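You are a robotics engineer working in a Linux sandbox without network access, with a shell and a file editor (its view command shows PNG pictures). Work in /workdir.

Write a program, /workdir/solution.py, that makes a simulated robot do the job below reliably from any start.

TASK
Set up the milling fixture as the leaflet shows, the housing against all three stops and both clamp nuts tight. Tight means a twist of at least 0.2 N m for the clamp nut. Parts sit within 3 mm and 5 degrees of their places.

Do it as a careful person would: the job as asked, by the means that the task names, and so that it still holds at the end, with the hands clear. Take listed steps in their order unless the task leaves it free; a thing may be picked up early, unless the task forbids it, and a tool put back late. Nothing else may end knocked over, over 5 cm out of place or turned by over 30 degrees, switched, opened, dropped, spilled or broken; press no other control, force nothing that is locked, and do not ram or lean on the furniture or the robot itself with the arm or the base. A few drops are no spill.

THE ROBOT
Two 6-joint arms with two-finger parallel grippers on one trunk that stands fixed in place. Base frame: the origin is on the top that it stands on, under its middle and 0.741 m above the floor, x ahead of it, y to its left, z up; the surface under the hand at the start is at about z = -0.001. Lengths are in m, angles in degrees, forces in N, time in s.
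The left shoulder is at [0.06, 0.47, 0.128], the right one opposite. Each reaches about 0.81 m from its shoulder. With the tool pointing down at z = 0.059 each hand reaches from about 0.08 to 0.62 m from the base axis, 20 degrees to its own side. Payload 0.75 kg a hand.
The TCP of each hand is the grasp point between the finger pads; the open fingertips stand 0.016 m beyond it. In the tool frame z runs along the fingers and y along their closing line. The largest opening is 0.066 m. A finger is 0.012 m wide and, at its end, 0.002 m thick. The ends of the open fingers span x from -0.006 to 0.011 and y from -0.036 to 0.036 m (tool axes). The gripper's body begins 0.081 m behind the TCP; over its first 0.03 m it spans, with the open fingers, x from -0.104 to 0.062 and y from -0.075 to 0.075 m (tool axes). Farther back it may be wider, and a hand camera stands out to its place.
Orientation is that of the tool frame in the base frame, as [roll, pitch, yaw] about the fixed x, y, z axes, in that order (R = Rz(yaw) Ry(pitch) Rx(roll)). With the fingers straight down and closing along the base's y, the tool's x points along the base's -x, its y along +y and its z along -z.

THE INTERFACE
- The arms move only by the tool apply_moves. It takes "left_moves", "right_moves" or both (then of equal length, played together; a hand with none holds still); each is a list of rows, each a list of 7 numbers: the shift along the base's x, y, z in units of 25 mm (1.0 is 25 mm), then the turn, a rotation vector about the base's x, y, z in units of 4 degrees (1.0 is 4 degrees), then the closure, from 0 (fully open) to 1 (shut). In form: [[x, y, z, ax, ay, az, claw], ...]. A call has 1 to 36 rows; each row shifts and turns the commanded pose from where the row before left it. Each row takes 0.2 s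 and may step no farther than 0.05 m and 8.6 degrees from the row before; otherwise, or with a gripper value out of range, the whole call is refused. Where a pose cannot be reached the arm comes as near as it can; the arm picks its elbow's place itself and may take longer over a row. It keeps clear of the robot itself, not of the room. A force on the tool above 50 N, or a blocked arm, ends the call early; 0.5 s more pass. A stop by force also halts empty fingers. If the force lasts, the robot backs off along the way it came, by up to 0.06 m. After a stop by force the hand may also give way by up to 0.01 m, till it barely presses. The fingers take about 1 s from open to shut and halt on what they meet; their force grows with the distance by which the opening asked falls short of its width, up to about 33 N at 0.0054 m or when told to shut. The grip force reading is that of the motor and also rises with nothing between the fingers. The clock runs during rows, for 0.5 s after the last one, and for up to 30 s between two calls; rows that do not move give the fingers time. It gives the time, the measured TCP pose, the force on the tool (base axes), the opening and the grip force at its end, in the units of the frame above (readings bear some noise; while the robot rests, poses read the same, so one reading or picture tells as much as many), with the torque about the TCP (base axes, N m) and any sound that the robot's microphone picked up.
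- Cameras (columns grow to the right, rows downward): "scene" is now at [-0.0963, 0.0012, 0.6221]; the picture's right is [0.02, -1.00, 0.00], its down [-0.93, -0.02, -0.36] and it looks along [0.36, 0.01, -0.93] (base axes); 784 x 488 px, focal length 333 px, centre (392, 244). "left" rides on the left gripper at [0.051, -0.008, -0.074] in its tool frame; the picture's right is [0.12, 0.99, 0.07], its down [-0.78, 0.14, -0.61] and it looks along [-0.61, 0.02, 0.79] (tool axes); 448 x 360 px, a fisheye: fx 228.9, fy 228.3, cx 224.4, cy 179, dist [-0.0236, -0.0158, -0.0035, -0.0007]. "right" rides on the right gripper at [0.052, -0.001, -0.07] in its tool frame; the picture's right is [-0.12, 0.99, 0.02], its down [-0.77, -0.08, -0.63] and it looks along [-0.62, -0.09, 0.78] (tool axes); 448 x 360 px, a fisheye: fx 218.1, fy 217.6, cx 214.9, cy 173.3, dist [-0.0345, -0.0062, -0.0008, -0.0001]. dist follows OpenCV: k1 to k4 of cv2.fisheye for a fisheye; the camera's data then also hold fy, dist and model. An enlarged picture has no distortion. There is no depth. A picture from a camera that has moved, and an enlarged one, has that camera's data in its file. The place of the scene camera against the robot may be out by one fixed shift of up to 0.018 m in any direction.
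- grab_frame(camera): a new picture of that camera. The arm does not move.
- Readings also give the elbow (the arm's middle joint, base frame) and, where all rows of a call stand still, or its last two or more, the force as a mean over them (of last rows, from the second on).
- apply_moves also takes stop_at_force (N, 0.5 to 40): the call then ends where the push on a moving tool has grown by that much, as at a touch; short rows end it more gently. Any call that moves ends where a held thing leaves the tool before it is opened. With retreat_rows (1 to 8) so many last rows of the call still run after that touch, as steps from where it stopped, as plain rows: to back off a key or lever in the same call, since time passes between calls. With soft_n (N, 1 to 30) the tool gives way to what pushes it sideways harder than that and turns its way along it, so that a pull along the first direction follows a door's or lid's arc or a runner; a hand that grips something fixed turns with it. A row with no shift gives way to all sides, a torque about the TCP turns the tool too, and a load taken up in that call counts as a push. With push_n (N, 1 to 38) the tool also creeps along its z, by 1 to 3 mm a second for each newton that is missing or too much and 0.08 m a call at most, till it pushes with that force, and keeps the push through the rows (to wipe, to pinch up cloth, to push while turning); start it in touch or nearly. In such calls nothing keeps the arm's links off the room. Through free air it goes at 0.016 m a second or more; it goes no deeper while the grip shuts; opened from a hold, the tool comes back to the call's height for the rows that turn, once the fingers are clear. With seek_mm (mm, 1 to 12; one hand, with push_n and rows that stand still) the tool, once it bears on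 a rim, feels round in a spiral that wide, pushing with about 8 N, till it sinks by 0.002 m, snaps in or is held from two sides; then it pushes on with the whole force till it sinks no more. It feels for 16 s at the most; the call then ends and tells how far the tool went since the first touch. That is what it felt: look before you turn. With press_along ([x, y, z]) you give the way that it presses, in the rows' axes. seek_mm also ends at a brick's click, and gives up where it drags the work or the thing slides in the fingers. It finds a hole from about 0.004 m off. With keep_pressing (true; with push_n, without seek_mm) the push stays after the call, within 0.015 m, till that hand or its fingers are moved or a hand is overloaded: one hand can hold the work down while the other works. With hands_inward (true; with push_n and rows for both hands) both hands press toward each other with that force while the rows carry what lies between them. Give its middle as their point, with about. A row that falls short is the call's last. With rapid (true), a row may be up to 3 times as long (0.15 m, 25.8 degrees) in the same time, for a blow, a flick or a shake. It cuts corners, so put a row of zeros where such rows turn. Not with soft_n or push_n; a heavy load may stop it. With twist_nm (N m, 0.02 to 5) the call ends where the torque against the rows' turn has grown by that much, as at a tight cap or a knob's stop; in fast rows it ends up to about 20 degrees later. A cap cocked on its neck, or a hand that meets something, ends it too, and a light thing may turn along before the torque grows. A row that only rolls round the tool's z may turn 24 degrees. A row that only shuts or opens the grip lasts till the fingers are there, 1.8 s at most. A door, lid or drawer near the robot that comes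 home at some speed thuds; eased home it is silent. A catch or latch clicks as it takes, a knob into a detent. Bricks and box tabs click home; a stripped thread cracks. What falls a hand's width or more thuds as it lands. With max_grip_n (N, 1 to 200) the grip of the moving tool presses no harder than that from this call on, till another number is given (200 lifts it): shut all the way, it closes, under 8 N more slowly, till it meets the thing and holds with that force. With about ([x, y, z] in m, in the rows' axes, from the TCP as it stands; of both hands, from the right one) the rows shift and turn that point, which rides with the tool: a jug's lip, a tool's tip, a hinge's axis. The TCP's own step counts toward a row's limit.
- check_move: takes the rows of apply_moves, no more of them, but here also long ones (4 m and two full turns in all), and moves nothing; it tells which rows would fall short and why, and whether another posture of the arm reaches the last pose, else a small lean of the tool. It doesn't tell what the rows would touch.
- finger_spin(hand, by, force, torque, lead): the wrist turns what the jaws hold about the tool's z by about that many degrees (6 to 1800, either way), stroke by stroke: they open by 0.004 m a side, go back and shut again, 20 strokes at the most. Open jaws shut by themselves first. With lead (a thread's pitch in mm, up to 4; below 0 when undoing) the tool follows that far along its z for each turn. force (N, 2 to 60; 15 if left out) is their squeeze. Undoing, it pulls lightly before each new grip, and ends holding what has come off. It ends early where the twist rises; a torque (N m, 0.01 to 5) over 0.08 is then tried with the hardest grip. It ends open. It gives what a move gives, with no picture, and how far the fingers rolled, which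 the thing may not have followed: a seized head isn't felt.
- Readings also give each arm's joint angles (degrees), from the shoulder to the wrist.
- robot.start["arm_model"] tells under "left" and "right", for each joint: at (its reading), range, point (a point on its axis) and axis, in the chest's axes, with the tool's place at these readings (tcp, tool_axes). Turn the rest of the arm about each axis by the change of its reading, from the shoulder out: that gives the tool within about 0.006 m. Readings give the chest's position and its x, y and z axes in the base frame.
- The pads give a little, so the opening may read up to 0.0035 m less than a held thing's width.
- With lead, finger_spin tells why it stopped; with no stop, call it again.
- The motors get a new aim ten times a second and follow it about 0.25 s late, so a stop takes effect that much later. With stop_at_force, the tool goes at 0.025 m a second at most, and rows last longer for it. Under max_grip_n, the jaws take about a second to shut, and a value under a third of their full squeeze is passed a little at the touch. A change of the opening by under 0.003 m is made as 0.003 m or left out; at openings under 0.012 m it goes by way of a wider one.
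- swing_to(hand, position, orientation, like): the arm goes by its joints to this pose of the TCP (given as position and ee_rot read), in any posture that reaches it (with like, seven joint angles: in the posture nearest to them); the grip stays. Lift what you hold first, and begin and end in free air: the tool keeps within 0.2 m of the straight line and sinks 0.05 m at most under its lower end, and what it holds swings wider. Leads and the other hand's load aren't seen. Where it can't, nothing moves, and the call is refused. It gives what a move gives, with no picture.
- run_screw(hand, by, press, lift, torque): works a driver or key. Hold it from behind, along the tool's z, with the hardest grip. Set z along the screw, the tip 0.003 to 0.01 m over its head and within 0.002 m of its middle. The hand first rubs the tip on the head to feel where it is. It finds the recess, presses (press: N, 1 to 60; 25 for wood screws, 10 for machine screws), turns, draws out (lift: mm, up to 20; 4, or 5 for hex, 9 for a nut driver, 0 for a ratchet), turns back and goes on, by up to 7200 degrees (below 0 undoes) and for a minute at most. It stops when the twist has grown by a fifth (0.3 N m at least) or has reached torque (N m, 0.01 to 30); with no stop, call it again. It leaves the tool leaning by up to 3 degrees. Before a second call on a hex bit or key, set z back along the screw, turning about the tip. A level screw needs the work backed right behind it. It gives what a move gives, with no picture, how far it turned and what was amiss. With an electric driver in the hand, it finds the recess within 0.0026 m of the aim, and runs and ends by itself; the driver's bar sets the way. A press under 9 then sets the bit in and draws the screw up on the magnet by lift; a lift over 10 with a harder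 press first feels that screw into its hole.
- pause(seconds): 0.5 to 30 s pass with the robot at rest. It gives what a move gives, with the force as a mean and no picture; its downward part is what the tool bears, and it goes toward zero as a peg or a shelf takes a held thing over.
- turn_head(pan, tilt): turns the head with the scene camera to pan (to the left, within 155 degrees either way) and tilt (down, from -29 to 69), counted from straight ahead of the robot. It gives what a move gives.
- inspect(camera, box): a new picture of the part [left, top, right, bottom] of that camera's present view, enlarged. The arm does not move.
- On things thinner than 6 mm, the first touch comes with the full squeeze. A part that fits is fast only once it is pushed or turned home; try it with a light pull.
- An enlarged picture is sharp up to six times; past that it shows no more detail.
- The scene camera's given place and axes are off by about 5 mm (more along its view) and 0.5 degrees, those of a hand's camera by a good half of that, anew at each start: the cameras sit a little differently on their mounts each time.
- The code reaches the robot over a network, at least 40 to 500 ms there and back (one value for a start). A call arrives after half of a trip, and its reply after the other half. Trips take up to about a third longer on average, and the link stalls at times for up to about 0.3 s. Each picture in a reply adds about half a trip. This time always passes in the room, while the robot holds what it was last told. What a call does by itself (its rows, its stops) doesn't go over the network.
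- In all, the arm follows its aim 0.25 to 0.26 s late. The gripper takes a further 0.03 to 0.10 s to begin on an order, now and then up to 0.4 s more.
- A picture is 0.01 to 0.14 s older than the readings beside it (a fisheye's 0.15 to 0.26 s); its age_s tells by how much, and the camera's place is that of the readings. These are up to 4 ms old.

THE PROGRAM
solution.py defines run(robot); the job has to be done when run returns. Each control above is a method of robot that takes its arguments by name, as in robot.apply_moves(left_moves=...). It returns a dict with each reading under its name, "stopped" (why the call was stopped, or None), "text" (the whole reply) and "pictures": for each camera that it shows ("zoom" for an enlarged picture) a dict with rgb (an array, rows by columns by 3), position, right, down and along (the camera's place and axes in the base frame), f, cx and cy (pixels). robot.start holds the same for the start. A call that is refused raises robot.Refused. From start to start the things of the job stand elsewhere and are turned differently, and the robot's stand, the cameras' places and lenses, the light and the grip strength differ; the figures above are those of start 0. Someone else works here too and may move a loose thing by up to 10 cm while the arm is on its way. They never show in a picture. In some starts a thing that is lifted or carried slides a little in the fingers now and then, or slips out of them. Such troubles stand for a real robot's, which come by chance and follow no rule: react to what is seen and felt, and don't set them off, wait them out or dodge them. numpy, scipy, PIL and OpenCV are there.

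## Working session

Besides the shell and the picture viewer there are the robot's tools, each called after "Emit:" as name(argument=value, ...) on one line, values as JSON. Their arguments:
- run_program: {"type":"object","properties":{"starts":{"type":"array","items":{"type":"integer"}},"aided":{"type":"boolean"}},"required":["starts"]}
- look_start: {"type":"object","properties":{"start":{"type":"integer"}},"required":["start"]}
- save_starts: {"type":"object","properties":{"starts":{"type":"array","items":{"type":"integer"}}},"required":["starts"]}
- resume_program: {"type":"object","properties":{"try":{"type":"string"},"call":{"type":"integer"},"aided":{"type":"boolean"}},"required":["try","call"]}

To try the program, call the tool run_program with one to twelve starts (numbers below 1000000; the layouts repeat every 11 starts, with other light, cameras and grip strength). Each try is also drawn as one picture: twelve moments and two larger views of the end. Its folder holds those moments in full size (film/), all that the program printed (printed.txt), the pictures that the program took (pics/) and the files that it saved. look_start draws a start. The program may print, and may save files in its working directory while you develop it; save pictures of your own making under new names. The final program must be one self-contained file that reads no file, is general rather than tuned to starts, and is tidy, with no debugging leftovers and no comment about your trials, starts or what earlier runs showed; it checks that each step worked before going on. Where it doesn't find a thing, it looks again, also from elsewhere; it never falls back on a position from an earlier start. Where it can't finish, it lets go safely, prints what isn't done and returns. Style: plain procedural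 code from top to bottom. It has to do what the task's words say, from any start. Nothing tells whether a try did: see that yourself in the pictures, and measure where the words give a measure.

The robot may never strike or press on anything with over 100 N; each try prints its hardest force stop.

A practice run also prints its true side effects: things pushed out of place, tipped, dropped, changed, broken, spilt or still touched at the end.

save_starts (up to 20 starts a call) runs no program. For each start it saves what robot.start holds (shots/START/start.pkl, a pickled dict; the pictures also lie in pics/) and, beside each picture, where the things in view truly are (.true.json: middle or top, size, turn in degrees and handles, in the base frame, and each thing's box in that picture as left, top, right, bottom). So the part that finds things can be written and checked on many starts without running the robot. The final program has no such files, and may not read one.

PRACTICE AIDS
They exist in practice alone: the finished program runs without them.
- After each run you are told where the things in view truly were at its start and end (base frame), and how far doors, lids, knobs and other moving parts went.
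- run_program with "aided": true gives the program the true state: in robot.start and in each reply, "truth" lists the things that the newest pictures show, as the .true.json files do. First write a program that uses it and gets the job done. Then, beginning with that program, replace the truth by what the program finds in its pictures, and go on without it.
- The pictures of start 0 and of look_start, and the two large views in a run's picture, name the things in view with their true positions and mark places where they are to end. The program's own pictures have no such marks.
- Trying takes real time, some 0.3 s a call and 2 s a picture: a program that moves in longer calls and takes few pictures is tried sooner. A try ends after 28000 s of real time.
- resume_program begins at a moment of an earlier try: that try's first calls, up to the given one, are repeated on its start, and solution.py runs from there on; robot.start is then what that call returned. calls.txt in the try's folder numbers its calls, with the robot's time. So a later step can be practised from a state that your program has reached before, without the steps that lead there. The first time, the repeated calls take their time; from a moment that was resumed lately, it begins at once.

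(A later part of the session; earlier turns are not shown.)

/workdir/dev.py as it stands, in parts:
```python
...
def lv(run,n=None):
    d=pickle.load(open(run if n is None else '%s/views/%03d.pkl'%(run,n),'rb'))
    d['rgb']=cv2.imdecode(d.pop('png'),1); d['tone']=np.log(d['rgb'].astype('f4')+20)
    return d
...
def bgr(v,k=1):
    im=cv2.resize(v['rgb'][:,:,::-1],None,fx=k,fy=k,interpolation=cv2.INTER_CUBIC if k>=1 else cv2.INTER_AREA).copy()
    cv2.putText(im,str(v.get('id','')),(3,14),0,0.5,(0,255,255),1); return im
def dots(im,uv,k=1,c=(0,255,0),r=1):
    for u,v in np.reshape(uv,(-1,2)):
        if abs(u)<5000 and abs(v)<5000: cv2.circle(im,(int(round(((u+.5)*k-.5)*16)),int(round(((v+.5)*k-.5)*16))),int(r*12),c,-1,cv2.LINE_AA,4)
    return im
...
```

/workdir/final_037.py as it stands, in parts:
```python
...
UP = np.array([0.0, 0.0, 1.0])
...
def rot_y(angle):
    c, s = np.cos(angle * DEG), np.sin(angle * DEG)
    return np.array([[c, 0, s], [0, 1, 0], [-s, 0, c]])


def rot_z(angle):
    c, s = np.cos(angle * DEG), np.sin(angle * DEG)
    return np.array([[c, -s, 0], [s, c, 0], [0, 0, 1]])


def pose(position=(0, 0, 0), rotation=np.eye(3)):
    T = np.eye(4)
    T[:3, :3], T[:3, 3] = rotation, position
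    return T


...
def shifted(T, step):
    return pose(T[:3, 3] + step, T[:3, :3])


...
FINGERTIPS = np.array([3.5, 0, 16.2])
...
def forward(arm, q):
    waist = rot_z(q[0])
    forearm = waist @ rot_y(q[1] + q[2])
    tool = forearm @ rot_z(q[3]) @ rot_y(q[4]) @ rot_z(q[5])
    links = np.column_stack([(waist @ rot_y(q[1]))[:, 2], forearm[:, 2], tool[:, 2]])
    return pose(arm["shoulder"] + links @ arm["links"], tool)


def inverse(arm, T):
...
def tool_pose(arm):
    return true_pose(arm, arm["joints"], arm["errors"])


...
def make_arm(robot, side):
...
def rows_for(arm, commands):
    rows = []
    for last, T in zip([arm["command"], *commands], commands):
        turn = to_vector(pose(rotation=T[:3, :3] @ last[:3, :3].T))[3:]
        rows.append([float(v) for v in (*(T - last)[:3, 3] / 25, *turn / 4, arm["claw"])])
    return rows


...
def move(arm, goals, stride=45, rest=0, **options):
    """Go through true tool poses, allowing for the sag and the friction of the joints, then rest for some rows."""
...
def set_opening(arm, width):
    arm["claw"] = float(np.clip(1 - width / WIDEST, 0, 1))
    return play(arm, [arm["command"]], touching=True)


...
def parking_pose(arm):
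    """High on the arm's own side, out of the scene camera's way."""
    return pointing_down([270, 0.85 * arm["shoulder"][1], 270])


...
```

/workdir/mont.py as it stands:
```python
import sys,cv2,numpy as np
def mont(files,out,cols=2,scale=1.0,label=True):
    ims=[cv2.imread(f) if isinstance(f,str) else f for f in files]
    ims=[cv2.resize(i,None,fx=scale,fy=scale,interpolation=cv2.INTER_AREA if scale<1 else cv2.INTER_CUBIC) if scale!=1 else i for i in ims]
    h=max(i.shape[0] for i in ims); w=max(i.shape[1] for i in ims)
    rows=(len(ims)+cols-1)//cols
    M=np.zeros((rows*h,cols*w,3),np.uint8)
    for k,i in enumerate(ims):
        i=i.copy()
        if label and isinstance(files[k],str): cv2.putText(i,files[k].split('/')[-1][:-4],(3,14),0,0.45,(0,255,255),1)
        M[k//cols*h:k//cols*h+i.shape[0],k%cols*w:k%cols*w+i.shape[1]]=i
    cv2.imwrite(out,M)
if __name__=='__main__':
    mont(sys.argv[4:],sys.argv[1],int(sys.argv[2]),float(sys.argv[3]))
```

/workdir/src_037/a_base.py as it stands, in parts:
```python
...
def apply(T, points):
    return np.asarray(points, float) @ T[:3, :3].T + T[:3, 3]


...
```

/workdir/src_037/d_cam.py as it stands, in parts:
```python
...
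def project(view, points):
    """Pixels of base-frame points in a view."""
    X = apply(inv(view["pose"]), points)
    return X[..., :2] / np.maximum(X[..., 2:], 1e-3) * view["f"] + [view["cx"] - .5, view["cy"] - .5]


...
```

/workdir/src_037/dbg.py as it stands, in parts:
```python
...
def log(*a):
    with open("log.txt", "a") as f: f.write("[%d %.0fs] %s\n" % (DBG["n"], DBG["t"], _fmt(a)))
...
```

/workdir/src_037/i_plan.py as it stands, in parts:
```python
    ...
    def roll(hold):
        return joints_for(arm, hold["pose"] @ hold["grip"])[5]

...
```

```bash
cd /workdir && P=runs/037_start51/pics; python3 mont.py v/a.png 5 0.36 $(for n in 314 316 322 340 342 382 384 414 416 447 450 483 486 600 603; do echo $P/${n}_zoom.png; done)
```

```text
(no output)
```

View /workdir/v/a.png

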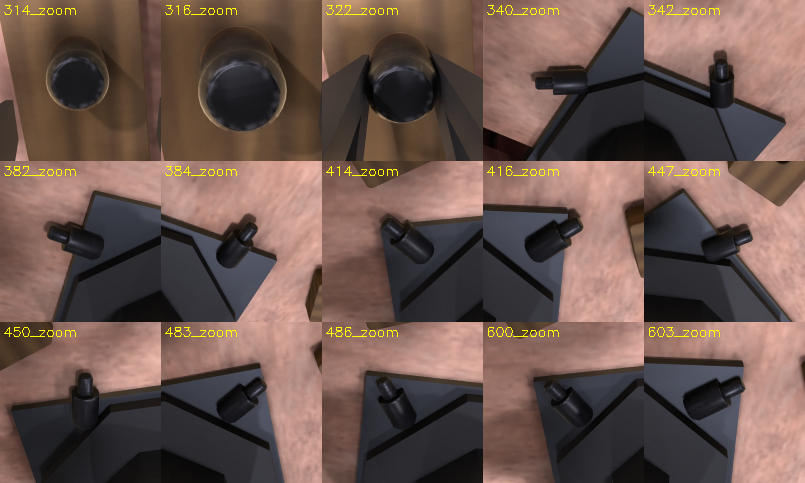

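```bash
cd /workdir; cat x9.py x8.py | head -80; cat src/dbg.py
```

```text
for _s in range(400):
    _r=np.random.default_rng(_s+500)
    DROPS[_s]={i:((1,(*_r.uniform(-25,25,2),60),0) if _r.random()<.15 and i!=6 else (0,(*_r.uniform(-20,20,2),_r.uniform(40,110)),_r.uniform(-10,10))) for i in range(14)}
def tighten(job, nut, carry):
    return True
_work = work
def work(job):
    for _ in range(3):
        _work(job)
        if not open_steps(job): return
        kind, seat = open_steps(job)[0]; log("GAVE UP", kind)
        if kind in ("housing", "strap", "rest pad") or any(a["held"] for a in job["arms"]): return
        if kind not in lacking(job): forget(job, next_part(job, kind, seat))
        job["things"].append({"kind": kind, "pose": seat_pose(job, seat), "seat": seat, "done": True, "meant for": seat})
DROPS={
0:{0:(0,(0,0,100),0),7:(0,(0,0,100),0),12:(0,(10,0,100),40)},
1:{3:(0,(0,0,100),0),9:(0,(0,0,100),0),10:(0,(0,0,100),20)},
2:{1:(0,(5,-40,100),0),8:(0,(0,30,100),0),13:(1,(0,0,30),0)},
3:{4:(0,(0,-60,100),10),6:(0,(0,30,100),0),11:(1,(0,-30,30),0)},
4:{2:(1,(0,0,60),0),7:(1,(0,0,40),0),9:(0,(10,50,100),15)},
5:{5:(1,(0,0,60),0),8:(0,(-40,0,100),0),12:(1,(10,10,30),0)},
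}
import pickle, time, os
np.set_printoptions(precision=2, suppress=True, linewidth=220)
DBG = {"n": 0, "t": 0.0, "t0": time.time(), "truth": None, "job": None}
def _fmt(a): return " ".join("%.2f" % x if isinstance(x, (float, np.floating)) else str(x) for x in a)
def log(*a):
    with open("log.txt", "a") as f: f.write("[%d %.0fs] %s\n" % (DBG["n"], DBG["t"], _fmt(a)))
def trace(*a): log("   .", *a)
def keep_view(view, arm):
    view["id"] = DBG["n"]
    os.makedirs("views", exist_ok=True)
    d = {k: v for k, v in view.items() if k not in ("rgb", "tone")}
    d["png"] = cv2.imencode(".png", view["rgb"])[1]
    if arm: d.update(joints=arm["joints"], side=arm["side"], mount=arm["mount"], errors=arm["errors"], held=arm.get("held"))
    job = DBG["job"]
    if job: d["job"] = {k: v for k, v in job.items() if k not in ("robot", "arms", "lens", "sights", "first tones")}
    pickle.dump(d, open("views/%03d.pkl" % DBG["n"], "wb"))
class Spy:
    def __init__(s, r): s.r = r; s.start = r.start; s.Refused = r.Refused; DBG["truth"] = r.start.get("truth")
    def __reduce__(s): return (int, ())
    def __getattr__(s, k):
        def f(**kw):
            out = getattr(s.r, k)(**kw)
            DBG["n"] += 1; DBG["t"] = out.get("t", DBG["t"])
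            if out.get("truth"): DBG["truth"] = out["truth"]
            if k != "inspect":
                with open("calls.pkl", "ab") as fh: pickle.dump((DBG["n"], k, kw, {a: b for a, b in out.items() if a != "pictures"}), fh)
            return out
        return f
def truth(name): return [t for t in DBG["truth"] or [] if t["name"] == name]
def checkpoint(job):
    d = {k: v for k, v in job.items() if k not in ("robot", "first tones")}
    if not os.path.exists("tones.pkl"): pickle.dump({k: v.astype("f2") for k, v in job["first tones"].items()}, open("tones.pkl", "wb"))
    pickle.dump(d, open("ck%d.pkl" % DBG["n"], "wb")); log("checkpoint", DBG["n"])
def restore(job):
    robot = job["robot"]; DBG["job"] = job
    if "arm_model" in robot.start and robot.start.get("t", 0) == 0: return False
    me = os.getcwd().split("start")[-1].split("_")[0]
    run, n = [l.split() for l in open("/workdir/resume.txt") if l.split()[0].endswith("start" + me)][-1]
    job.update(pickle.load(open("/workdir/runs/%s/ck%s.pkl" % (run, n), "rb"))); DBG["n"] = int(n)
    job.setdefault("last seen", {}); [t.setdefault("examined", False) for t in job["things"]]
    for a in job["arms"]: a["robot"] = robot; a.setdefault("grey", job["grey"])
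    if os.path.exists("/workdir/runs/%s/tones.pkl" % run): job["first tones"] = pickle.load(open("/workdir/runs/%s/tones.pkl" % run, "rb"))
    return True
TRUE_NAMES = {"housing": "bearing housing", "strap": "strap clamp", "nut": "clamp nut"}
def versus(job, kind, T):
    p = apply(T, SHAPES[kind]["middle"] * job["scale"]); c = truth(TRUE_NAMES.get(kind, kind))
    if not c: return ""
    t = min(c, key=lambda t: norm(np.array(t["centre"]) * 1000 - p))
    return "TRUE%s tilt %s/%.1f" % ((np.array(t["centre"]) * 1000 - p).round(1), t["tilt"], angle_between(T[:3, 2], UP))
def near_truth(T):
    return [(t["centre"], t.get("yaw"), t["tilt"]) for t in truth("clamp nut") + truth("strap clamp") if norm(np.array(t["centre"][:2]) * 1000 - T[:2, 3]) < 25]
def final_report(job):
    view = scene_view(job, apply(job["plate"], box_corners((-150, -80, 0), (150, 80, 60))))
    seated = [t for t in job["things"] if t["seat"]]
    plate, score = refine([(view, [placed(job, t["kind"], t["pose"]) for t in seated])], SHAPES["plate"], job["plate"], job["scale"], on_a_top(job["plate"], 4, 1), 4)
    set_plate(job, plate); out = []
    for t in seated:
        if t["kind"] in ("housing", "strap"):
            T, sc = refine([(view, [b for b in bodies(job, t) if b[0] is not MAST])], SHAPES[t["kind"]], t["pose"], job["scale"], on_a_top(t["pose"], 2, 2), 2.5)
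            out.append("%s %.2f %s" % (t["kind"], sc, to_vector(inv(seat_pose(job, t["seat"])) @ T)[[0, 1, 5]].round(1)))
    log("END real", time.time() - DBG["t0"], "open", len(open_steps(job)), *out)
DROPS = {}
def drop_hook(job, arm, where):
    start = int(os.getcwd().split("start")[-1].split("_")[0]); i = STEPS.index(open_steps(job)[0])
    if DROPS.get(start, {}).get(i, (None,))[0] == where and i not in job.setdefault("dropped", []):
        job["dropped"].append(i); step, tilt = DROPS[start][i][1:]
        T = shifted(tool_pose(arm), UP * step[2])
        move(arm, [T, shifted(T, [step[0], step[1], 0]) @ pose(PADS, rot_y(tilt)) @ pose(-PADS)], 20); set_opening(arm, 66); move(arm, [shifted(tool_pose(arm), UP * 40)]); set_opening(arm, 0)
        log("DROP HOOK", arm["held"]["kind"])
def gap_report(job, tag="END"):
    s = job["scale"]; H = [t for t in job["things"] if t["kind"] == "housing" and t["seat"]]
    if not H: return
    arm = job["arms"][1]; out = []; make_way(job, arm)
    eye = apply(job["plate"], np.array([-53, 31, 0]) * s) + UP * 200
    goals = [pointing_down([0, 0, 0], heading(job["plate"][:, 0]) + yaw) for yaw in (-30, 0, -60, 30, 60)]
    goals = [shifted(T, eye - (T @ camera_seat(arm))[:3, 3]) for T in goals]
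    goal = min(goals, key=lambda T: leeway(arm, T) < 0 or clearance(job, T, 66) < 5)
    arm["claw"] = 0.0
    travel(job, arm, goal); settle(arm, goal, (2, 5))
    view = hand_view(arm, apply(job["plate"], box_corners((-95, -58, 0), (60, 58, 42)) * s))
    parts = [b for b in bodies(job) if b[0] is not SHAPES["plate"]["solids"]] + [own_fingers(arm)]
    plate, p = refine([(view, parts)], SHAPES["plate"], job["plate"], s, on_a_top(job["plate"], 2, .5, .5), 3); set_plate(job, plate)
    view = hand_view(arm, apply(job["plate"], box_corners((-72, -33, 20), (54, 50, 42)) * s))
    B, b = refine([(view, bodies(job, H[0]) + [own_fingers(arm)])], SHAPES["housing"], H[0]["pose"], s, on_a_top(H[0]["pose"], 2, 1), 2)
    for hole in HOLES[3:6]:
        P = [t for t in job["things"] if t["seat"] and norm(np.array(t["seat"][:3]) - hole) < 1][0]
        A, a = refine([(view, bodies(job, P) + [own_fingers(arm)])], SHAPES["stop pin"], P["pose"], s, on_a_top(P["pose"], 2, 0), 2)
        c = (inv(B) @ A)[:3, 3]
        out.append("%.2f(%.1f)%s" % (max(c[1] - 28 * s, -c[0] - 50 * s) - 9.5 * s, a, ((inv(plate) @ A)[:2, 3] - hole[:2] * s).round(1)))
    log(tag, "gaps", view["id"], *out, "H", to_vector(inv(plate) @ B)[[0, 1, 5]].round(1), b, p)
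    if tag == "END": park(job, arm)
```

```bash
cd /workdir; cat build.py; cat > x11.py <<'E'
def run(robot):
    arm = make_arm(robot, "left")
    move(arm, [shifted(tool_pose(arm), UP * 20), parking_pose(arm)], rest=2)
    first = True
    for width in (3, 32):
        set_opening(arm, width)
        for az in (-20, -90):
            for lean in (0, 20, 40, 55, 70):
                out = []
                for turn in (0, 90, 160):
                    radii = np.arange(190, 80, -4)
                    Ts = [pose(arm["shoulder"] * [1, 1, 0] + rot_z(az) @ [r, 0, 0], rot_z(az) @ rot_y(180 + lean) @ rot_z(turn)) @ pose(-FINGERTIPS) for r in radii]
                    high = inverse(arm, shifted(Ts[0], UP * 60))
                    qs = [*np.linspace(arm["joints"], high, 5)[1:], *[inverse(arm, T) for T in Ts]]
                    text = robot.check_move(left_moves=rows_for(arm, [forward(arm, q) for q in qs]))["text"]
                    log(width, az, lean, turn, qs[20].round(), text)
E
python3 build.py x11.py
```

```text
import sys,glob,re
final='--final' in sys.argv
extra=[a for a in sys.argv[1:] if not a.startswith('--')]
files=sorted(f for f in glob.glob('/workdir/src/?_*.py'))
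text='\n\n'.join(open(f).read() for f in files)
if final: text=''.join(l for l in text.splitlines(True) if not l.rstrip().endswith('#DBG'))
else: text+='\n\n'+open('/workdir/src/dbg.py').read()
open('/workdir/lib.py','w').write(text) if not final else None
for e in extra: text+='\n\n'+open(e).read()
compile(text,'solution.py','exec')
open('/workdir/solution.py','w').write(text)
```

Emit:
run_program(starts=[51], aided=true)

```text
start 51: the program ran to its end; ended at 21 s after 63 calls; force stops 0; side effects: none; picture: runs/038_start51/film.png
truly, at the start (base frame, m): fixture plate middle [0.193, -0.095, 0.035], turned -90.0 degrees; rest pad middle [0.342, 0.198, 0.013], turned -14.0 degrees; rest pad middle [0.178, 0.245, 0.013], turned 45.0 degrees; rest pad middle [0.195, 0.2, 0.013], turned 0.0 degrees; stop pin middle [0.359, 0.153, 0.02], turned -19.0 degrees; stop pin middle [0.323, -0.364, 0.02], turned 107.0 degrees; stop pin middle [0.161, 0.29, 0.02], turned 120.0 degrees; heel post middle [0.325, 0.243, 0.028], turned -64.0 degrees; heel post middle [0.317, -0.411, 0.028], turned 65.0 degrees; setting block middle [0.308, -0.478, 0.021], turned 82.0 degrees; bearing housing middle [0.143, -0.316, 0.009], turned -63.0 degrees; strap clamp middle [-0.005, -0.21, 0.0], turned -63.0 degrees; strap clamp middle [0.185, -0.518, 0.0], turned -85.0 degrees; clamp nut middle [0.052, 0.187, 0.002], turned -54.0 degrees; clamp nut middle [0.116, 0.099, 0.002], turned -62.0 degrees; heel block middle [0.315, -0.431, 0.004], turned -98.0 degrees
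truly, at the end (base frame, m): fixture plate middle [0.193, -0.095, 0.035], turned -90.0 degrees; rest pad middle [0.342, 0.198, 0.013], turned -14.0 degrees; rest pad middle [0.178, 0.245, 0.013], turned 45.0 degrees; rest pad middle [0.195, 0.2, 0.013], turned 0.0 degrees; stop pin middle [0.359, 0.153, 0.02], turned -19.0 degrees; stop pin middle [0.323, -0.364, 0.02], turned 107.0 degrees; stop pin middle [0.161, 0.29, 0.02], turned 120.0 degrees; heel post middle [0.325, 0.243, 0.028], turned -64.0 degrees; heel post middle [0.317, -0.411, 0.028], turned 65.0 degrees; setting block middle [0.308, -0.478, 0.021], turned 82.0 degrees; bearing housing middle [0.143, -0.316, 0.009], turned -63.0 degrees; strap clamp middle [-0.005, -0.21, 0.0], turned -63.0 degrees; strap clamp middle [0.185, -0.518, 0.0], turned -85.0 degrees; clamp nut middle [0.052, 0.187, 0.002], turned -54.0 degrees; clamp nut middle [0.116, 0.099, 0.002], turned -62.0 degrees; heel block middle [0.315, -0.431, 0.004], turned -98.0 degrees
```

```bash
cd /workdir && cp final_037.py solution.py; sed -n '7p;8p' runs/038_start51/log.txt | cut -c1-900; python3 - <<'E'
import re
for l in open('/workdir/runs/038_start51/log.txt'):
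    m=re.match(r'\[.*?\] (\S+) (\S+) (\S+) (\S+) (\[.*?\]) (.*)',l)
    if not m: continue
    t=m.group(6);r=re.findall(r'\d+',t.split('(')[0])
    print(*m.groups()[:4],re.sub(' +',' ',m.group(5)),'r',190-4*(int(r[0])-5) if r else None,t.split('(')[1][:90] if '(' in t else '')
E
```

```text
[0 0s] 3 -20 40 0 [-20.  20. 127.  -0.  73.  -0.] left hand would fall short: row 28, 29, 30, 31, 32 (row 28: the arm would meet the robot's body; short by 0.005 m and 0.0 degrees; no clear posture reaches the last pose from here)
[0 0s] 3 -20 40 90 [-21.  19. 128.  -1.  73.  90.] left hand would fall short: row 26, 27, 28, 29, 30, 31, 32 (row 26: the arm would meet the robot's body; short by 0.004 m and 0.0 degrees; no clear posture reaches the last pose from here)
3 -20 0 0 [-20. -17. 150. -0. 47. 0.] r 134 row 19: the arm would meet the robot's body; short by 0.007 m and 0.0 degrees; no clear po
3 -20 0 90 [-22. -18. 151. 0. 47. 88.] r 154 row 14: the arm would meet the robot's body; short by 0.006 m and 0.0 degrees; no clear po
3 -20 0 160 [-21. -19. 151. 0. 48. 159.] r 162 row 12: the arm would meet the robot's body; short by 0.005 m and 0.0 degrees; no clear po
3 -20 20 0 [-20. 2. 138. -0. 59. -0.] r 110 row 25: the arm would meet the robot's body; short by 0.007 m and 0.0 degrees; no clear po
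3 -20 20 90 [-21. 2. 139. -0. 60. 89.] r 118 row 23: the arm would meet the robot's body; short by 0.006 m and 0.0 degrees; no clear po
3 -20 20 160 [-20. 1. 139. -0. 60. 160.] r 118 row 23: the arm would meet the robot's body; short by 0.006 m and 0.0 degrees; no clear po
3 -20 40 0 [-20. 20. 127. -0. 73. -0.] r 98 row 28: the arm would meet the robot's body; short by 0.005 m and 0.0 degrees; no clear po
3 -20 40 90 [-21. 19. 128. -1. 73. 90.] r 106 row 26: the arm would meet the robot's body; short by 0.004 m and 0.0 degrees; no clear po
3 -20 40 160 [-20. 19. 128. -0. 73. 160.] r 106 row 26: the arm would meet the robot's body; short by 0.005 m and 0.0 degrees; no clear po
3 -20 55 0 [-20. 32. 120. -0. 83. -0.] r 86 row 31: the arm would meet the robot's body; short by 0.005 m and 0.0 degrees; no clear po
3 -20 55 90 [-21. 32. 120. -1. 83. 90.] r 94 row 29: the arm would meet the robot's body; short by 0.005 m and 0.0 degrees; no clear po
3 -20 55 160 [-20. 31. 120. -0. 84. 160.] r 94 row 29: the arm would meet the robot's body; short by 0.006 m and 0.0 degrees; no clear po
3 -20 70 0 [-20. 44. 113. -0. 93. -0.] r None 
3 -20 70 90 [-21. 44. 113. -1. 93. 90.] r None 
3 -20 70 160 [-20. 43. 114. -0. 94. 160.] r 82 row 32: the arm would meet the robot's body; short by 0.005 m and 0.0 degrees; no clear po
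3 -90 0 0 [-90. -17. 150. -0. 47. 0.] r 154 row 14: the arm would meet the robot's body; short by 0.005 m and 0.0 degrees; no clear po
3 -90 0 90 [-92. -18. 151. 0. 47. 88.] r 182 row 7: the arm would meet the robot's body; short by 0.004 m and 0.0 degrees; no clear pos
3 -90 0 160 [-91. -19. 151. 0. 48. 159.] r 162 row 12: the arm would meet the robot's body; short by 0.005 m and 0.0 degrees; no clear po
3 -90 20 0 [-90. 2. 138. -0. 59. -0.] r 106 row 26: the arm would meet the robot's body; short by 0.006 m and 0.0 degrees; no clear po
3 -90 20 90 [-91. 2. 139. -0. 60. 89.] r 114 row 24: the arm would meet the robot's body; short by 0.003 m and 0.0 degrees; no clear po
3 -90 20 160 [-90. 1. 139. -0. 60. 160.] r 110 row 25: the arm would meet the robot's body; short by 0.006 m and 0.0 degrees; no clear po
3 -90 40 0 [-90. 20. 127. -0. 73. 0.] r 94 row 29: the arm would meet the robot's body; short by 0.003 m and 0.0 degrees; no clear po
3 -90 40 90 [-91. 19. 128. -1. 73. 90.] r 98 row 28: the arm would meet the robot's body; short by 0.005 m and 0.0 degrees; no clear po
3 -90 40 160 [-90. 19. 128. -0. 73. 160.] r 98 row 28: the arm would meet the robot's body; short by 0.003 m and 0.0 degrees; no clear po
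3 -90 55 0 [-90. 32. 120. -0. 83. -0.] r None 
3 -90 55 90 [-91. 32. 120. -1. 83. 90.] r 86 row 31: the arm would meet the robot's body; short by 0.006 m and 0.0 degrees; no clear po
3 -90 55 160 [-90. 31. 120. -0. 84. 160.] r 86 row 31: the arm would meet the robot's body; short by 0.005 m and 0.0 degrees; no clear po
3 -90 70 0 [-90. 44. 113. 0. 93. 0.] r None 
3 -90 70 90 [-91. 44. 113. -1. 93. 90.] r None 
3 -90 70 160 [-90. 43. 114. -0. 94. 160.] r None 
32 -20 0 0 [-20. -17. 150. -0. 47. 0.] r 138 row 18: the arm would meet the robot's body; short by 0.003 m and 0.0 degrees; no clear po
32 -20 0 90 [-22. -18. 151. 0. 47. 88.] r 154 row 14: the arm would meet the robot's body; short by 0.006 m and 0.0 degrees; no clear po
32 -20 0 160 [-21. -19. 151. 0. 48. 159.] r 162 row 12: the arm would meet the robot's body; short by 0.006 m and 0.0 degrees; no clear po
32 -20 20 0 [-20. 2. 138. -0. 59. -0.] r 110 row 25: the arm would meet the robot's body; short by 0.006 m and 0.0 degrees; no clear po
32 -20 20 90 [-21. 2. 139. -0. 60. 89.] r 130 row 20: the arm would meet the robot's body; short by 0.007 m and 0.0 degrees; no clear po
32 -20 20 160 [-20. 1. 139. -0. 60. 160.] r 118 row 23: the arm would meet the robot's body; short by 0.006 m and 0.0 degrees; no clear po
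32 -20 40 0 [-20. 20. 127. -0. 73. -0.] r 98 row 28: the arm would meet the robot's body; short by 0.004 m and 0.0 degrees; no clear po
32 -20 40 90 [-21. 19. 128. -1. 73. 90.] r 118 row 23: the arm would meet the robot's body; short by 0.005 m and 0.0 degrees; no clear po
32 -20 40 160 [-20. 19. 128. -0. 73. 160.] r 106 row 26: the arm would meet the robot's body; short by 0.004 m and 0.0 degrees; no clear po
32 -20 55 0 [-20. 32. 120. -0. 83. -0.] r 86 row 31: the arm would meet the robot's body; short by 0.004 m and 0.0 degrees; no clear po
32 -20 55 90 [-21. 32. 120. -1. 83. 90.] r 110 row 25: the arm would meet the robot's body; short by 0.004 m and 0.0 degrees; no clear po
32 -20 55 160 [-20. 31. 120. -0. 84. 160.] r 94 row 29: the arm would meet the robot's body; short by 0.006 m and 0.0 degrees; no clear po
32 -20 70 0 [-20. 44. 113. -0. 93. -0.] r None 
32 -20 70 90 [-21. 44. 113. -1. 93. 90.] r 98 row 28: the arm would meet the robot's body; short by 0.005 m and 0.0 degrees; no clear po
32 -20 70 160 [-20. 43. 114. -0. 94. 160.] r 82 row 32: the arm would meet the robot's body; short by 0.006 m and 0.0 degrees; no clear po
32 -90 0 0 [-90. -17. 150. -0. 47. 0.] r 154 row 14: the arm would meet the robot's body; short by 0.005 m and 0.0 degrees; no clear po
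32 -90 0 90 [-92. -18. 151. 0. 47. 88.] r 182 row 7: the arm would meet the robot's body; short by 0.004 m and 0.0 degrees; no clear pos
32 -90 0 160 [-91. -19. 151. 0. 48. 159.] r 162 row 12: the arm would meet the robot's body; short by 0.005 m and 0.0 degrees; no clear po
32 -90 20 0 [-90. 2. 138. -0. 59. -0.] r 106 row 26: the arm would meet the robot's body; short by 0.005 m and 0.0 degrees; no clear po
32 -90 20 90 [-91. 2. 139. -0. 60. 89.] r 126 row 21: the arm would meet the robot's body; short by 0.005 m and 0.0 degrees; no clear po
32 -90 20 160 [-90. 1. 139. -0. 60. 160.] r 110 row 25: the arm would meet the robot's body; short by 0.006 m and 0.0 degrees; no clear po
32 -90 40 0 [-90. 20. 127. -0. 73. 0.] r 90 row 30: the arm would meet the robot's body; short by 0.006 m and 0.0 degrees; no clear po
32 -90 40 90 [-91. 19. 128. -1. 73. 90.] r 110 row 25: the arm would meet the robot's body; short by 0.006 m and 0.0 degrees; no clear po
32 -90 40 160 [-90. 19. 128. -0. 73. 160.] r 94 row 29: the arm would meet the robot's body; short by 0.007 m and 0.0 degrees; no clear po
32 -90 55 0 [-90. 32. 120. -0. 83. -0.] r None 
32 -90 55 90 [-91. 32. 120. -1. 83. 90.] r 102 row 27: the arm would meet the robot's body; short by 0.005 m and 0.0 degrees; no clear po
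32 -90 55 160 [-90. 31. 120. -0. 84. 160.] r 86 row 31: the arm would meet the robot's body; short by 0.004 m and 0.0 degrees; no clear po
32 -90 70 0 [-90. 44. 113. 0. 93. 0.] r None 
32 -90 70 90 [-91. 44. 113. -1. 93. 90.] r 90 row 30: the arm would meet the robot's body; short by 0.006 m and 0.0 degrees; no clear po
32 -90 70 160 [-90. 43. 114. -0. 94. 160.] r None 
```

```bash
cd /workdir; grep -h "EXAMINE\|NUDGE\|STOP\|NO PLAN" runs/032_start1/log.txt | cut -c1-190 | head -20; grep -h "EXAMINE\|NO PLAN" runs/032_start0/log.txt runs/032_start2/log.txt | cut -c1-150 | awk 'NR<8 || NR%6==0'; cat > t68.py <<'E'
from t31 import *
ims=[]
for a in sys.argv[1:]:
    r,n=a.split(':');run='runs/%s_start%s'%tuple(r.split('_'));v=lv(run,int(n))
    im=bgr(v,1);im=np.clip((im/255.)**.55*255,0,255).astype('u1')
    for y in (470,-470):
      for b in lib.ARM_FOOT:
        c=b['corners']+[60,y,0]
        for z in np.unique(c[:,2]):
            o=c[c[:,2]==z];o=np.concatenate([np.linspace(p,q,12 if len(o)<9 else 2) for p,q in zip(o,np.roll(o,-1,0))])
            o=o[apply(inv(v['pose']),o)[:,2]>20]
            im=dots(im,project(v,o),1)
    ims.append(im)
mont(ims,'v/a.png',2)
E
ls runs/036_start44/ck* | head -20 | tr '\n' ' '
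```

```text
[109 141s] EXAMINE rest pad [ 57.21 344.78  -0.27] [107, 109] TRUE[-0.2  3.2  0.3] tilt 75/0.0
[128 141s] NO PLAN rest pad 19 187 [ 58.2  344.72  -0.28] up [-0.97  0.03  0.24]
[144 141s] NUDGE [ -0. -50.   0.] [ 0.35  0.57 -0.74] -173.93
[146 177s] STOP left , approached as far as the arm can: row 2 (row 2: the arm would meet the robot's body; short by 0.008 m and 0.0 degrees)
[148 179s] STOP left , approached as far as the arm can: row 2 (row 2: the arm would meet the robot's body; short by 0.006 m and 0.0 degrees)
[150 181s] STOP left , approached as far as the arm can: row 3 (row 3: the arm would meet the robot's body; short by 0.007 m and 0.0 degrees)
[168 217s] EXAMINE rest pad [ 57.07 344.87  -0.27] [166, 168] TRUE[-0.1  3.1  0.3] tilt 75/0.0
[182 217s] NO PLAN rest pad 14 187 [ 57.77 345.06  -1.33] up [-0.96  0.02  0.27]
[227 283s] EXAMINE rest pad [ 57.14 344.84  -0.27] [225, 227] TRUE[-0.1  3.2  0.3] tilt 75/0.0
[248 283s] NO PLAN rest pad 21 187 [ 57.82 344.43   0.04] up [-0.96  0.    0.28]
[266 283s] NUDGE [ -0. -50.   0.] [ 0.35  0.57 -0.74] -172.60
[268 320s] STOP left , approached as far as the arm can: row 2 (row 2: the arm would meet the robot's body; short by 0.007 m and 0.0 degrees)
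[270 322s] STOP left , approached as far as the arm can: row 2 (row 2: the arm would meet the robot's body; short by 0.01 m and 0.0 degrees)
[272 324s] STOP left , approached as far as the arm can: row 3 (row 3: the arm would meet the robot's body; short by 0.015 m and 0.0 degrees)
[289 358s] EXAMINE rest pad [ 56.17 342.4   -0.27] [287, 289] TRUE[0.8 5.6 0.3] tilt 75/0.0
[307 358s] NO PLAN rest pad 18 187 [ 58.06 344.84  -0.58] up [-0.96  0.02  0.29]
[353 425s] EXAMINE rest pad [ 57.12 344.84  -0.27] [351, 353] TRUE[-0.1  3.2  0.3] tilt 75/0.0
[372 425s] NO PLAN rest pad 19 187 [ 58.   344.82  -0.18] up [-0.97  0.01  0.24]
[395 425s] NUDGE [ -0. -50.   0.] [ 0.35  0.57 -0.74] -165.70
[397 462s] STOP left , approached as far as the arm can: row 2 (row 2: the arm would meet the robot's body; short by 0.009 m and 0.0 degrees)
[116 170s] EXAMINE rest pad [208.98 256.77  25.33] [113, 116] TRUE[3.  0.2 0.7] tilt 90/0.0
[190 288s] EXAMINE rest pad [ 93.34 298.82   6.1 ] [187, 190] TRUE[ 2.7  0.2 -0.1] tilt 76/0.0
[190 288s] NO PLAN rest pad 0 166 [ 94.08 299.7    6.27] up [-0.98 -0.01  0.21]
[210 334s] EXAMINE rest pad [ 93.34 298.74   6.1 ] [207, 210] TRUE[ 2.7  0.3 -0.1] tilt 76/0.0
[210 334s] NO PLAN rest pad 0 166 [ 94.09 299.8    6.01] up [-0.97 -0.01  0.23]
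[230 381s] EXAMINE rest pad [ 93.36 298.82   6.1 ] [227, 230] TRUE[ 2.6  0.2 -0.1] tilt 76/0.0
[230 381s] NO PLAN rest pad 0 166 [ 94.2  299.84   6.15] up [-0.97 -0.    0.22]
[290 522s] EXAMINE rest pad [ 93.35 298.64   6.1 ] [287, 290] TRUE[ 2.7  0.4 -0.1] tilt 76/0.0
[350 664s] EXAMINE rest pad [ 93.37 298.78   6.1 ] [347, 350] TRUE[ 2.6  0.2 -0.1] tilt 76/0.0
[410 804s] EXAMINE rest pad [ 93.37 298.78   6.1 ] [407, 410] TRUE[ 2.6  0.2 -0.1] tilt 76/0.0
[242 380s] EXAMINE rest pad [112.07 347.85   4.79] [239, 242] TRUE[ 4.9 -1.8 -0.8] tilt 90/0.0
[330 523s] EXAMINE rest pad [112.09 347.88   4.79] [327, 330] TRUE[ 4.9 -1.9 -0.8] tilt 90/0.0
[417 667s] EXAMINE rest pad [112.09 347.94   4.79] [414, 417] TRUE[ 4.9 -1.9 -0.8] tilt 90/0.0
[505 807s] EXAMINE rest pad [112.1  347.93   4.79] [502, 505] TRUE[ 4.9 -1.9 -0.8] tilt 90/0.0
runs/036_start44/ck109.pkl runs/036_start44/ck151.pkl runs/036_start44/ck188.pkl runs/036_start44/ck219.pkl runs/036_start44/ck255.pkl runs/036_start44/ck289.pkl runs/036_start44/ck329.pkl runs/036_start44/ck382.pkl runs/036_start44/ck422.pkl runs/036_start44/ck454.pkl runs/036_start44/ck496.pkl runs/036_start44/ck536.pkl runs/036_start44/ck580.pkl runs/036_start44/ck596.pkl runs/036_start44/ck611.pkl runs/036_start44/ck624.pkl runs/036_start44/ck668.pkl runs/036_start44/ck77.pkl runs/036_start44/ck833.pkl runs/036_start44/ck888.pkl 
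```

```bash
cd /workdir && python3 t68.py 036_44:71 036_44:69 032_1:107 032_2:239; grep -h "force\|STOP" runs/032_start1/log.txt | cut -c1-200 | sed -n '7,20p'; grep -h "refused" runs/032_start1/log.txt | head -20 | tr -s ' ' | cut -c1-170
```

```text
[397 462s] STOP left , approached as far as the arm can: row 2 (row 2: the arm would meet the robot's body; short by 0.009 m and 0.0 degrees)
[399 464s] STOP left , approached as far as the arm can: row 3 (row 3: the arm would meet the robot's body; short by 0.013 m and 0.0 degrees)
[401 467s] STOP left stopped in row 5 (left hand): the force on the tool passed its limit at 62 N (the readings are from after the stop) (hand on the robot's body); the commanded pose is now the measu
[457 541s] STOP left , approached as far as the arm can: row 2 (row 2: the arm would meet the robot's body; short by 0.007 m and 0.0 degrees)
[459 543s] STOP left , approached as far as the arm can: row 2 (row 2: the arm would meet the robot's body; short by 0.011 m and 0.0 degrees)
[461 545s] STOP left , approached as far as the arm can: row 3 (row 3: the arm would meet the robot's body; short by 0.013 m and 0.0 degrees)
[585 685s] STOP left , approached as far as the arm can: row 2 (row 2: the arm would meet the robot's body; short by 0.009 m and 0.0 degrees)
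[587 687s] STOP left , approached as far as the arm can: row 3 (row 3: the arm would meet the robot's body; short by 0.01 m and 0.0 degrees)
[589 689s] STOP left , approached as far as the arm can: row 2 (row 2: the arm would meet the robot's body; short by 0.008 m and 0.0 degrees)
[711 825s] STOP left , approached as far as the arm can: row 2 (row 2: the arm would meet the robot's body; short by 0.01 m and 0.0 degrees)
[713 827s] STOP left , approached as far as the arm can: row 3 (row 3: the arm would meet the robot's body; short by 0.013 m and 0.0 degrees)
[715 830s] STOP left stopped in row 5 (left hand): the force on the tool passed its limit at 72 N (the readings are from after the stop) (hand on the robot's body); the commanded pose is now the measu
[781 902s] STOP left , approached as far as the arm can: row 2 (row 2: the arm would meet the robot's body; short by 0.008 m and 0.0 degrees)
[783 904s] STOP left , approached as far as the arm can: row 2 (row 2: the arm would meet the robot's body; short by 0.012 m and 0.0 degrees)
[110 141s] . refused inf [ 74.63 337.69 10.41] [-59. 11. 138. -16. 63. -23.] : row 4, 5, 6, 7 
[111 141s] . refused inf [ 76.01 337.2 8.44] [-56. 15. 135. -17. 66. -20.] : row 4, 5, 6, 7 
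[112 141s] . refused inf [ 69.26 339.73 14.41] [-60. 9. 138. -16. 64. 156.] : row 4, 5, 6, 7 
[113 141s] . refused inf [ 73.2 338.23 11.73] [-63. 4. 141. -14. 59. -29.] : row 4, 5, 6, 7 
[114 141s] . refused inf [ 67.38 340.48 14.89] [-64. 2. 141. -14. 60. 150.] : row 4, 5, 6, 7 
[115 141s] . refused inf [ 70.98 339.08 12.93] [-57. 14. 136. -17. 67. 160.] : row 4, 5, 6, 7 
[116 141s] . refused inf [ 66.28 337.51 14.38] [-72. 9. 136. -9. 64. 131.] : row 4, 5, 6, 7 
[117 141s] . refused inf [ 75.26 339.12 10.26] [-50. 9. 141. -22. 62. -1.] : row 4, 5, 6, 7 
[118 141s] . refused inf [ 72.52 336.37 11.41] [-71. 10. 135. -8. 64. -48.] : row 4, 5, 6, 7 
[119 141s] . refused inf [ 74.09 336.24 10.16] [-65. 15. 133. -11. 67. -41.] : row 4, 5, 6, 7 
[120 141s] . refused inf [ 68.25 337. 13.95] [-67. 14. 134. -12. 68. 138.] : row 4, 5, 6, 7 
[121 141s] . refused inf [ 70.95 339.09 13.2 ] [-72. -5. 145. -9. 53. -40.] : row 4, 5, 6, 7 
[122 141s] . refused inf [ 66.41 337.59 14. ] [-95. -1. 141. 8. 56. -80.] : row 4, 5, 6, 7 
[123 141s] . refused inf [ 64.68 341.56 15.11] [-73. -7. 145. -9. 54. 138.] : row 4, 5, 6, 7 
[124 141s] . refused inf [ 59.76 339.78 14.03] [-98. -1. 141. 8. 56. 99.] : row 4, 5, 6, 7 
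[125 141s] . refused inf [ 62.54 338.76 14.32] [-113. -1. 143. 20. 57. -103.] : row 4, 5, 6, 7 
[126 141s] . refused inf [ 56.27 341.36 12.62] [-115. -0. 143. 20. 57. 75.] : row 4, 5, 6, 7 
[127 141s] . refused inf [ 70.08 336.75 12.8 ] [-80. 4. 138. -2. 60. -59.] : row 4, 5, 6, 7 
[128 141s] . refused inf [ 63.51 338.37 14.57] [-82. 3. 138. -3. 60. 119.] : row 4, 5, 6, 7 
[129 141s] . refused inf [ 44.46 350.53 10.86] [-85. 13. 135. -6. 67. 80.] : row 3, 4, 5, 6, 7 
```

View /workdir/v/a.png

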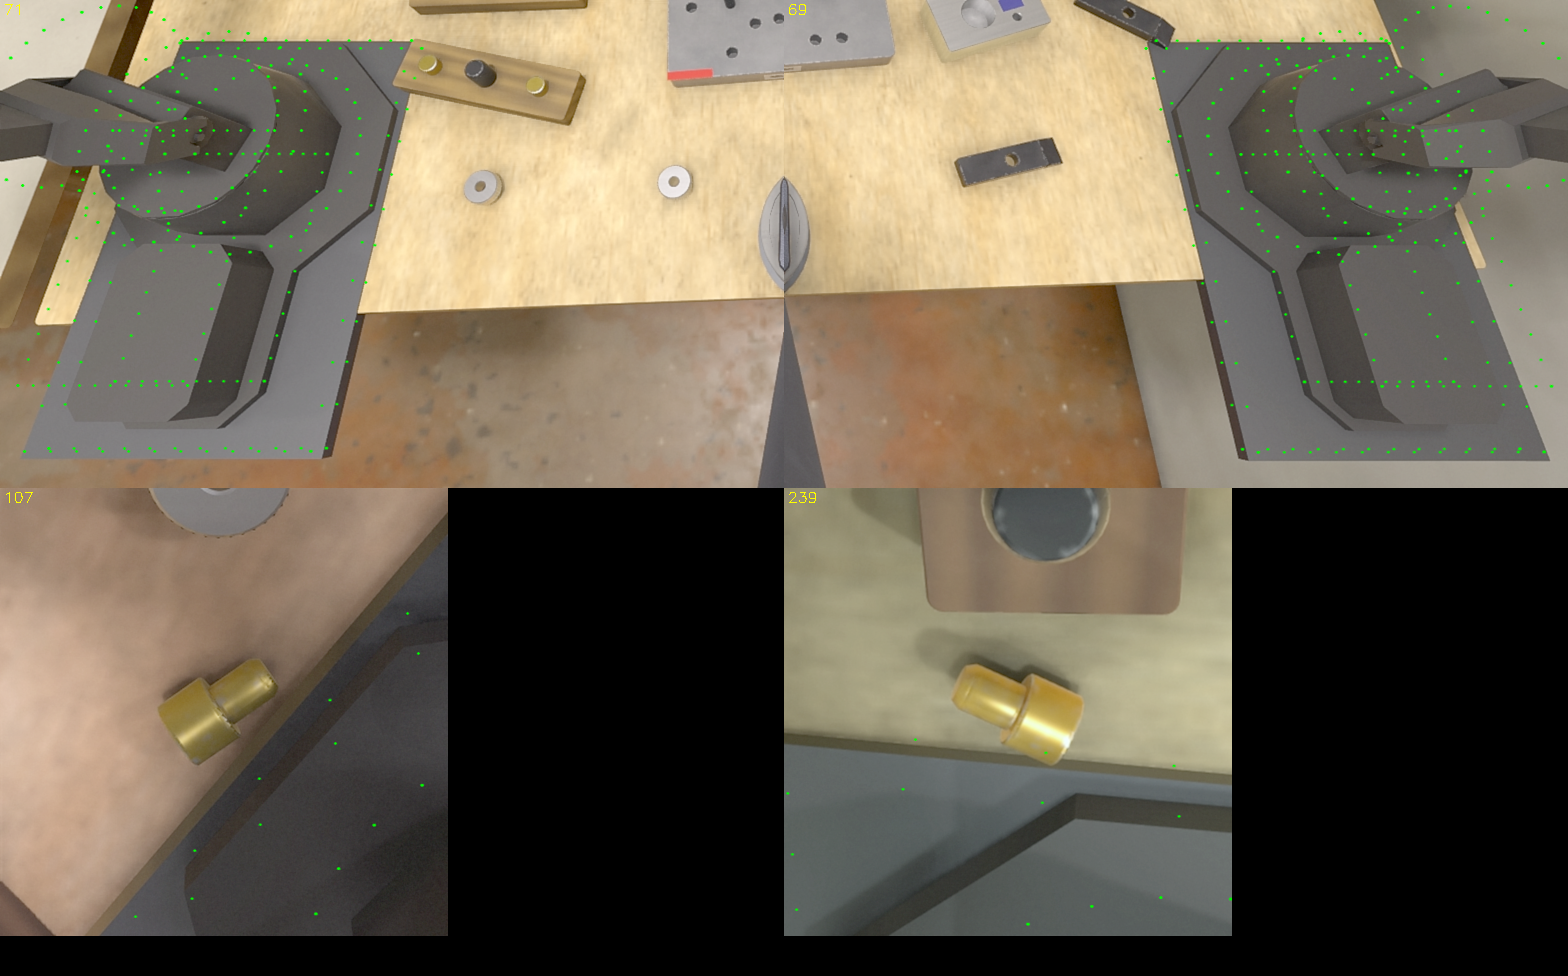

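```bash
cd /workdir && cat > x11.py <<'E'
def run(robot):
    import re
    arm = make_arm(robot, "left")
    move(arm, [shifted(tool_pose(arm), UP * 20), parking_pose(arm)], rest=2)
    for width, turn in ((3, 0), (32, 0), (66, 0), (32, 60)):
        set_opening(arm, width)
        for az in (0, -45, -90):
            for lean in (0, 20, 40, 55):
                out = []
                for z in (0, 15, 35, 60, 90, 125):
                    radii = np.arange(220, 80, -5)
                    Ts = [pose(arm["shoulder"] * [1, 1, 0] + rot_z(az) @ [r, 0, z], rot_z(az) @ rot_y(180 + lean) @ rot_z(turn)) @ pose(-FINGERTIPS) for r in radii]
                    high = inverse(arm, shifted(Ts[0], UP * 60))
                    qs = [*np.linspace(arm["joints"], high, 5)[1:], *[inverse(arm, T) for T in Ts]]
                    r = re.findall(r"\d+", robot.check_move(left_moves=rows_for(arm, [forward(arm, q) for q in qs]))["text"].split("(")[0])
                    out.append(220 - 5 * (int(r[0]) - 5) if r else 0)
                log(width, turn, "az", az, "lean", lean, out)
E
python3 build.py x11.py
```

```text
(no output)
```

Emit:
run_program(starts=[1], aided=true)

```text
start 1: the program ran to its end; ended at 35 s after 293 calls; force stops 0; side effects: none; picture: runs/039_start1/film.png
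truly, at the start (base frame, m): fixture plate middle [0.181, 0.053, 0.036], turned -82.0 degrees; rest pad middle [0.174, 0.353, 0.013], turned -122.0 degrees; rest pad middle [0.154, 0.306, 0.013], turned -112.0 degrees; rest pad middle [0.135, 0.258, 0.013], turned 99.0 degrees; stop pin middle [0.288, 0.307, 0.02], turned 177.0 degrees; stop pin middle [0.294, 0.256, 0.02], turned 154.0 degrees; stop pin middle [0.301, 0.205, 0.02], turned 82.0 degrees; heel post middle [0.371, -0.126, 0.028], turned -73.0 degrees; heel post middle [0.369, -0.177, 0.028], turned 25.0 degrees; setting block middle [0.365, -0.249, 0.021], turned 87.0 degrees; bearing housing middle [0.191, -0.263, 0.008], turned -88.0 degrees; strap clamp middle [0.019, -0.117, -0.001], turned -97.0 degrees; strap clamp middle [0.102, -0.295, -0.001], turned -106.0 degrees; clamp nut middle [0.008, 0.314, 0.0], turned -56.0 degrees; clamp nut middle [0.01, 0.173, 0.0], turned -104.0 degrees; heel block middle [0.368, -0.198, 0.003], turned -93.0 degrees
truly, at the end (base frame, m): fixture plate middle [0.181, 0.053, 0.036], turned -82.0 degrees; rest pad middle [0.174, 0.353, 0.013], turned -122.0 degrees; rest pad middle [0.154, 0.306, 0.013], turned -112.0 degrees; rest pad middle [0.135, 0.258, 0.013], turned 99.0 degrees; stop pin middle [0.288, 0.307, 0.02], turned 177.0 degrees; stop pin middle [0.294, 0.256, 0.02], turned 154.0 degrees; stop pin middle [0.301, 0.205, 0.02], turned 82.0 degrees; heel post middle [0.371, -0.126, 0.028], turned -73.0 degrees; heel post middle [0.369, -0.177, 0.028], turned 25.0 degrees; setting block middle [0.365, -0.249, 0.021], turned 87.0 degrees; bearing housing middle [0.191, -0.263, 0.008], turned -88.0 degrees; strap clamp middle [0.019, -0.117,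 -0.001], turned -97.0 degrees; strap clamp middle [0.102, -0.295, -0.001], turned -106.0 degrees; clamp nut middle [0.008, 0.314, 0.0], turned -56.0 degrees; clamp nut middle [0.01, 0.173, 0.0], turned -104.0 degrees; heel block middle [0.368, -0.198, 0.003], turned -93.0 degrees
```

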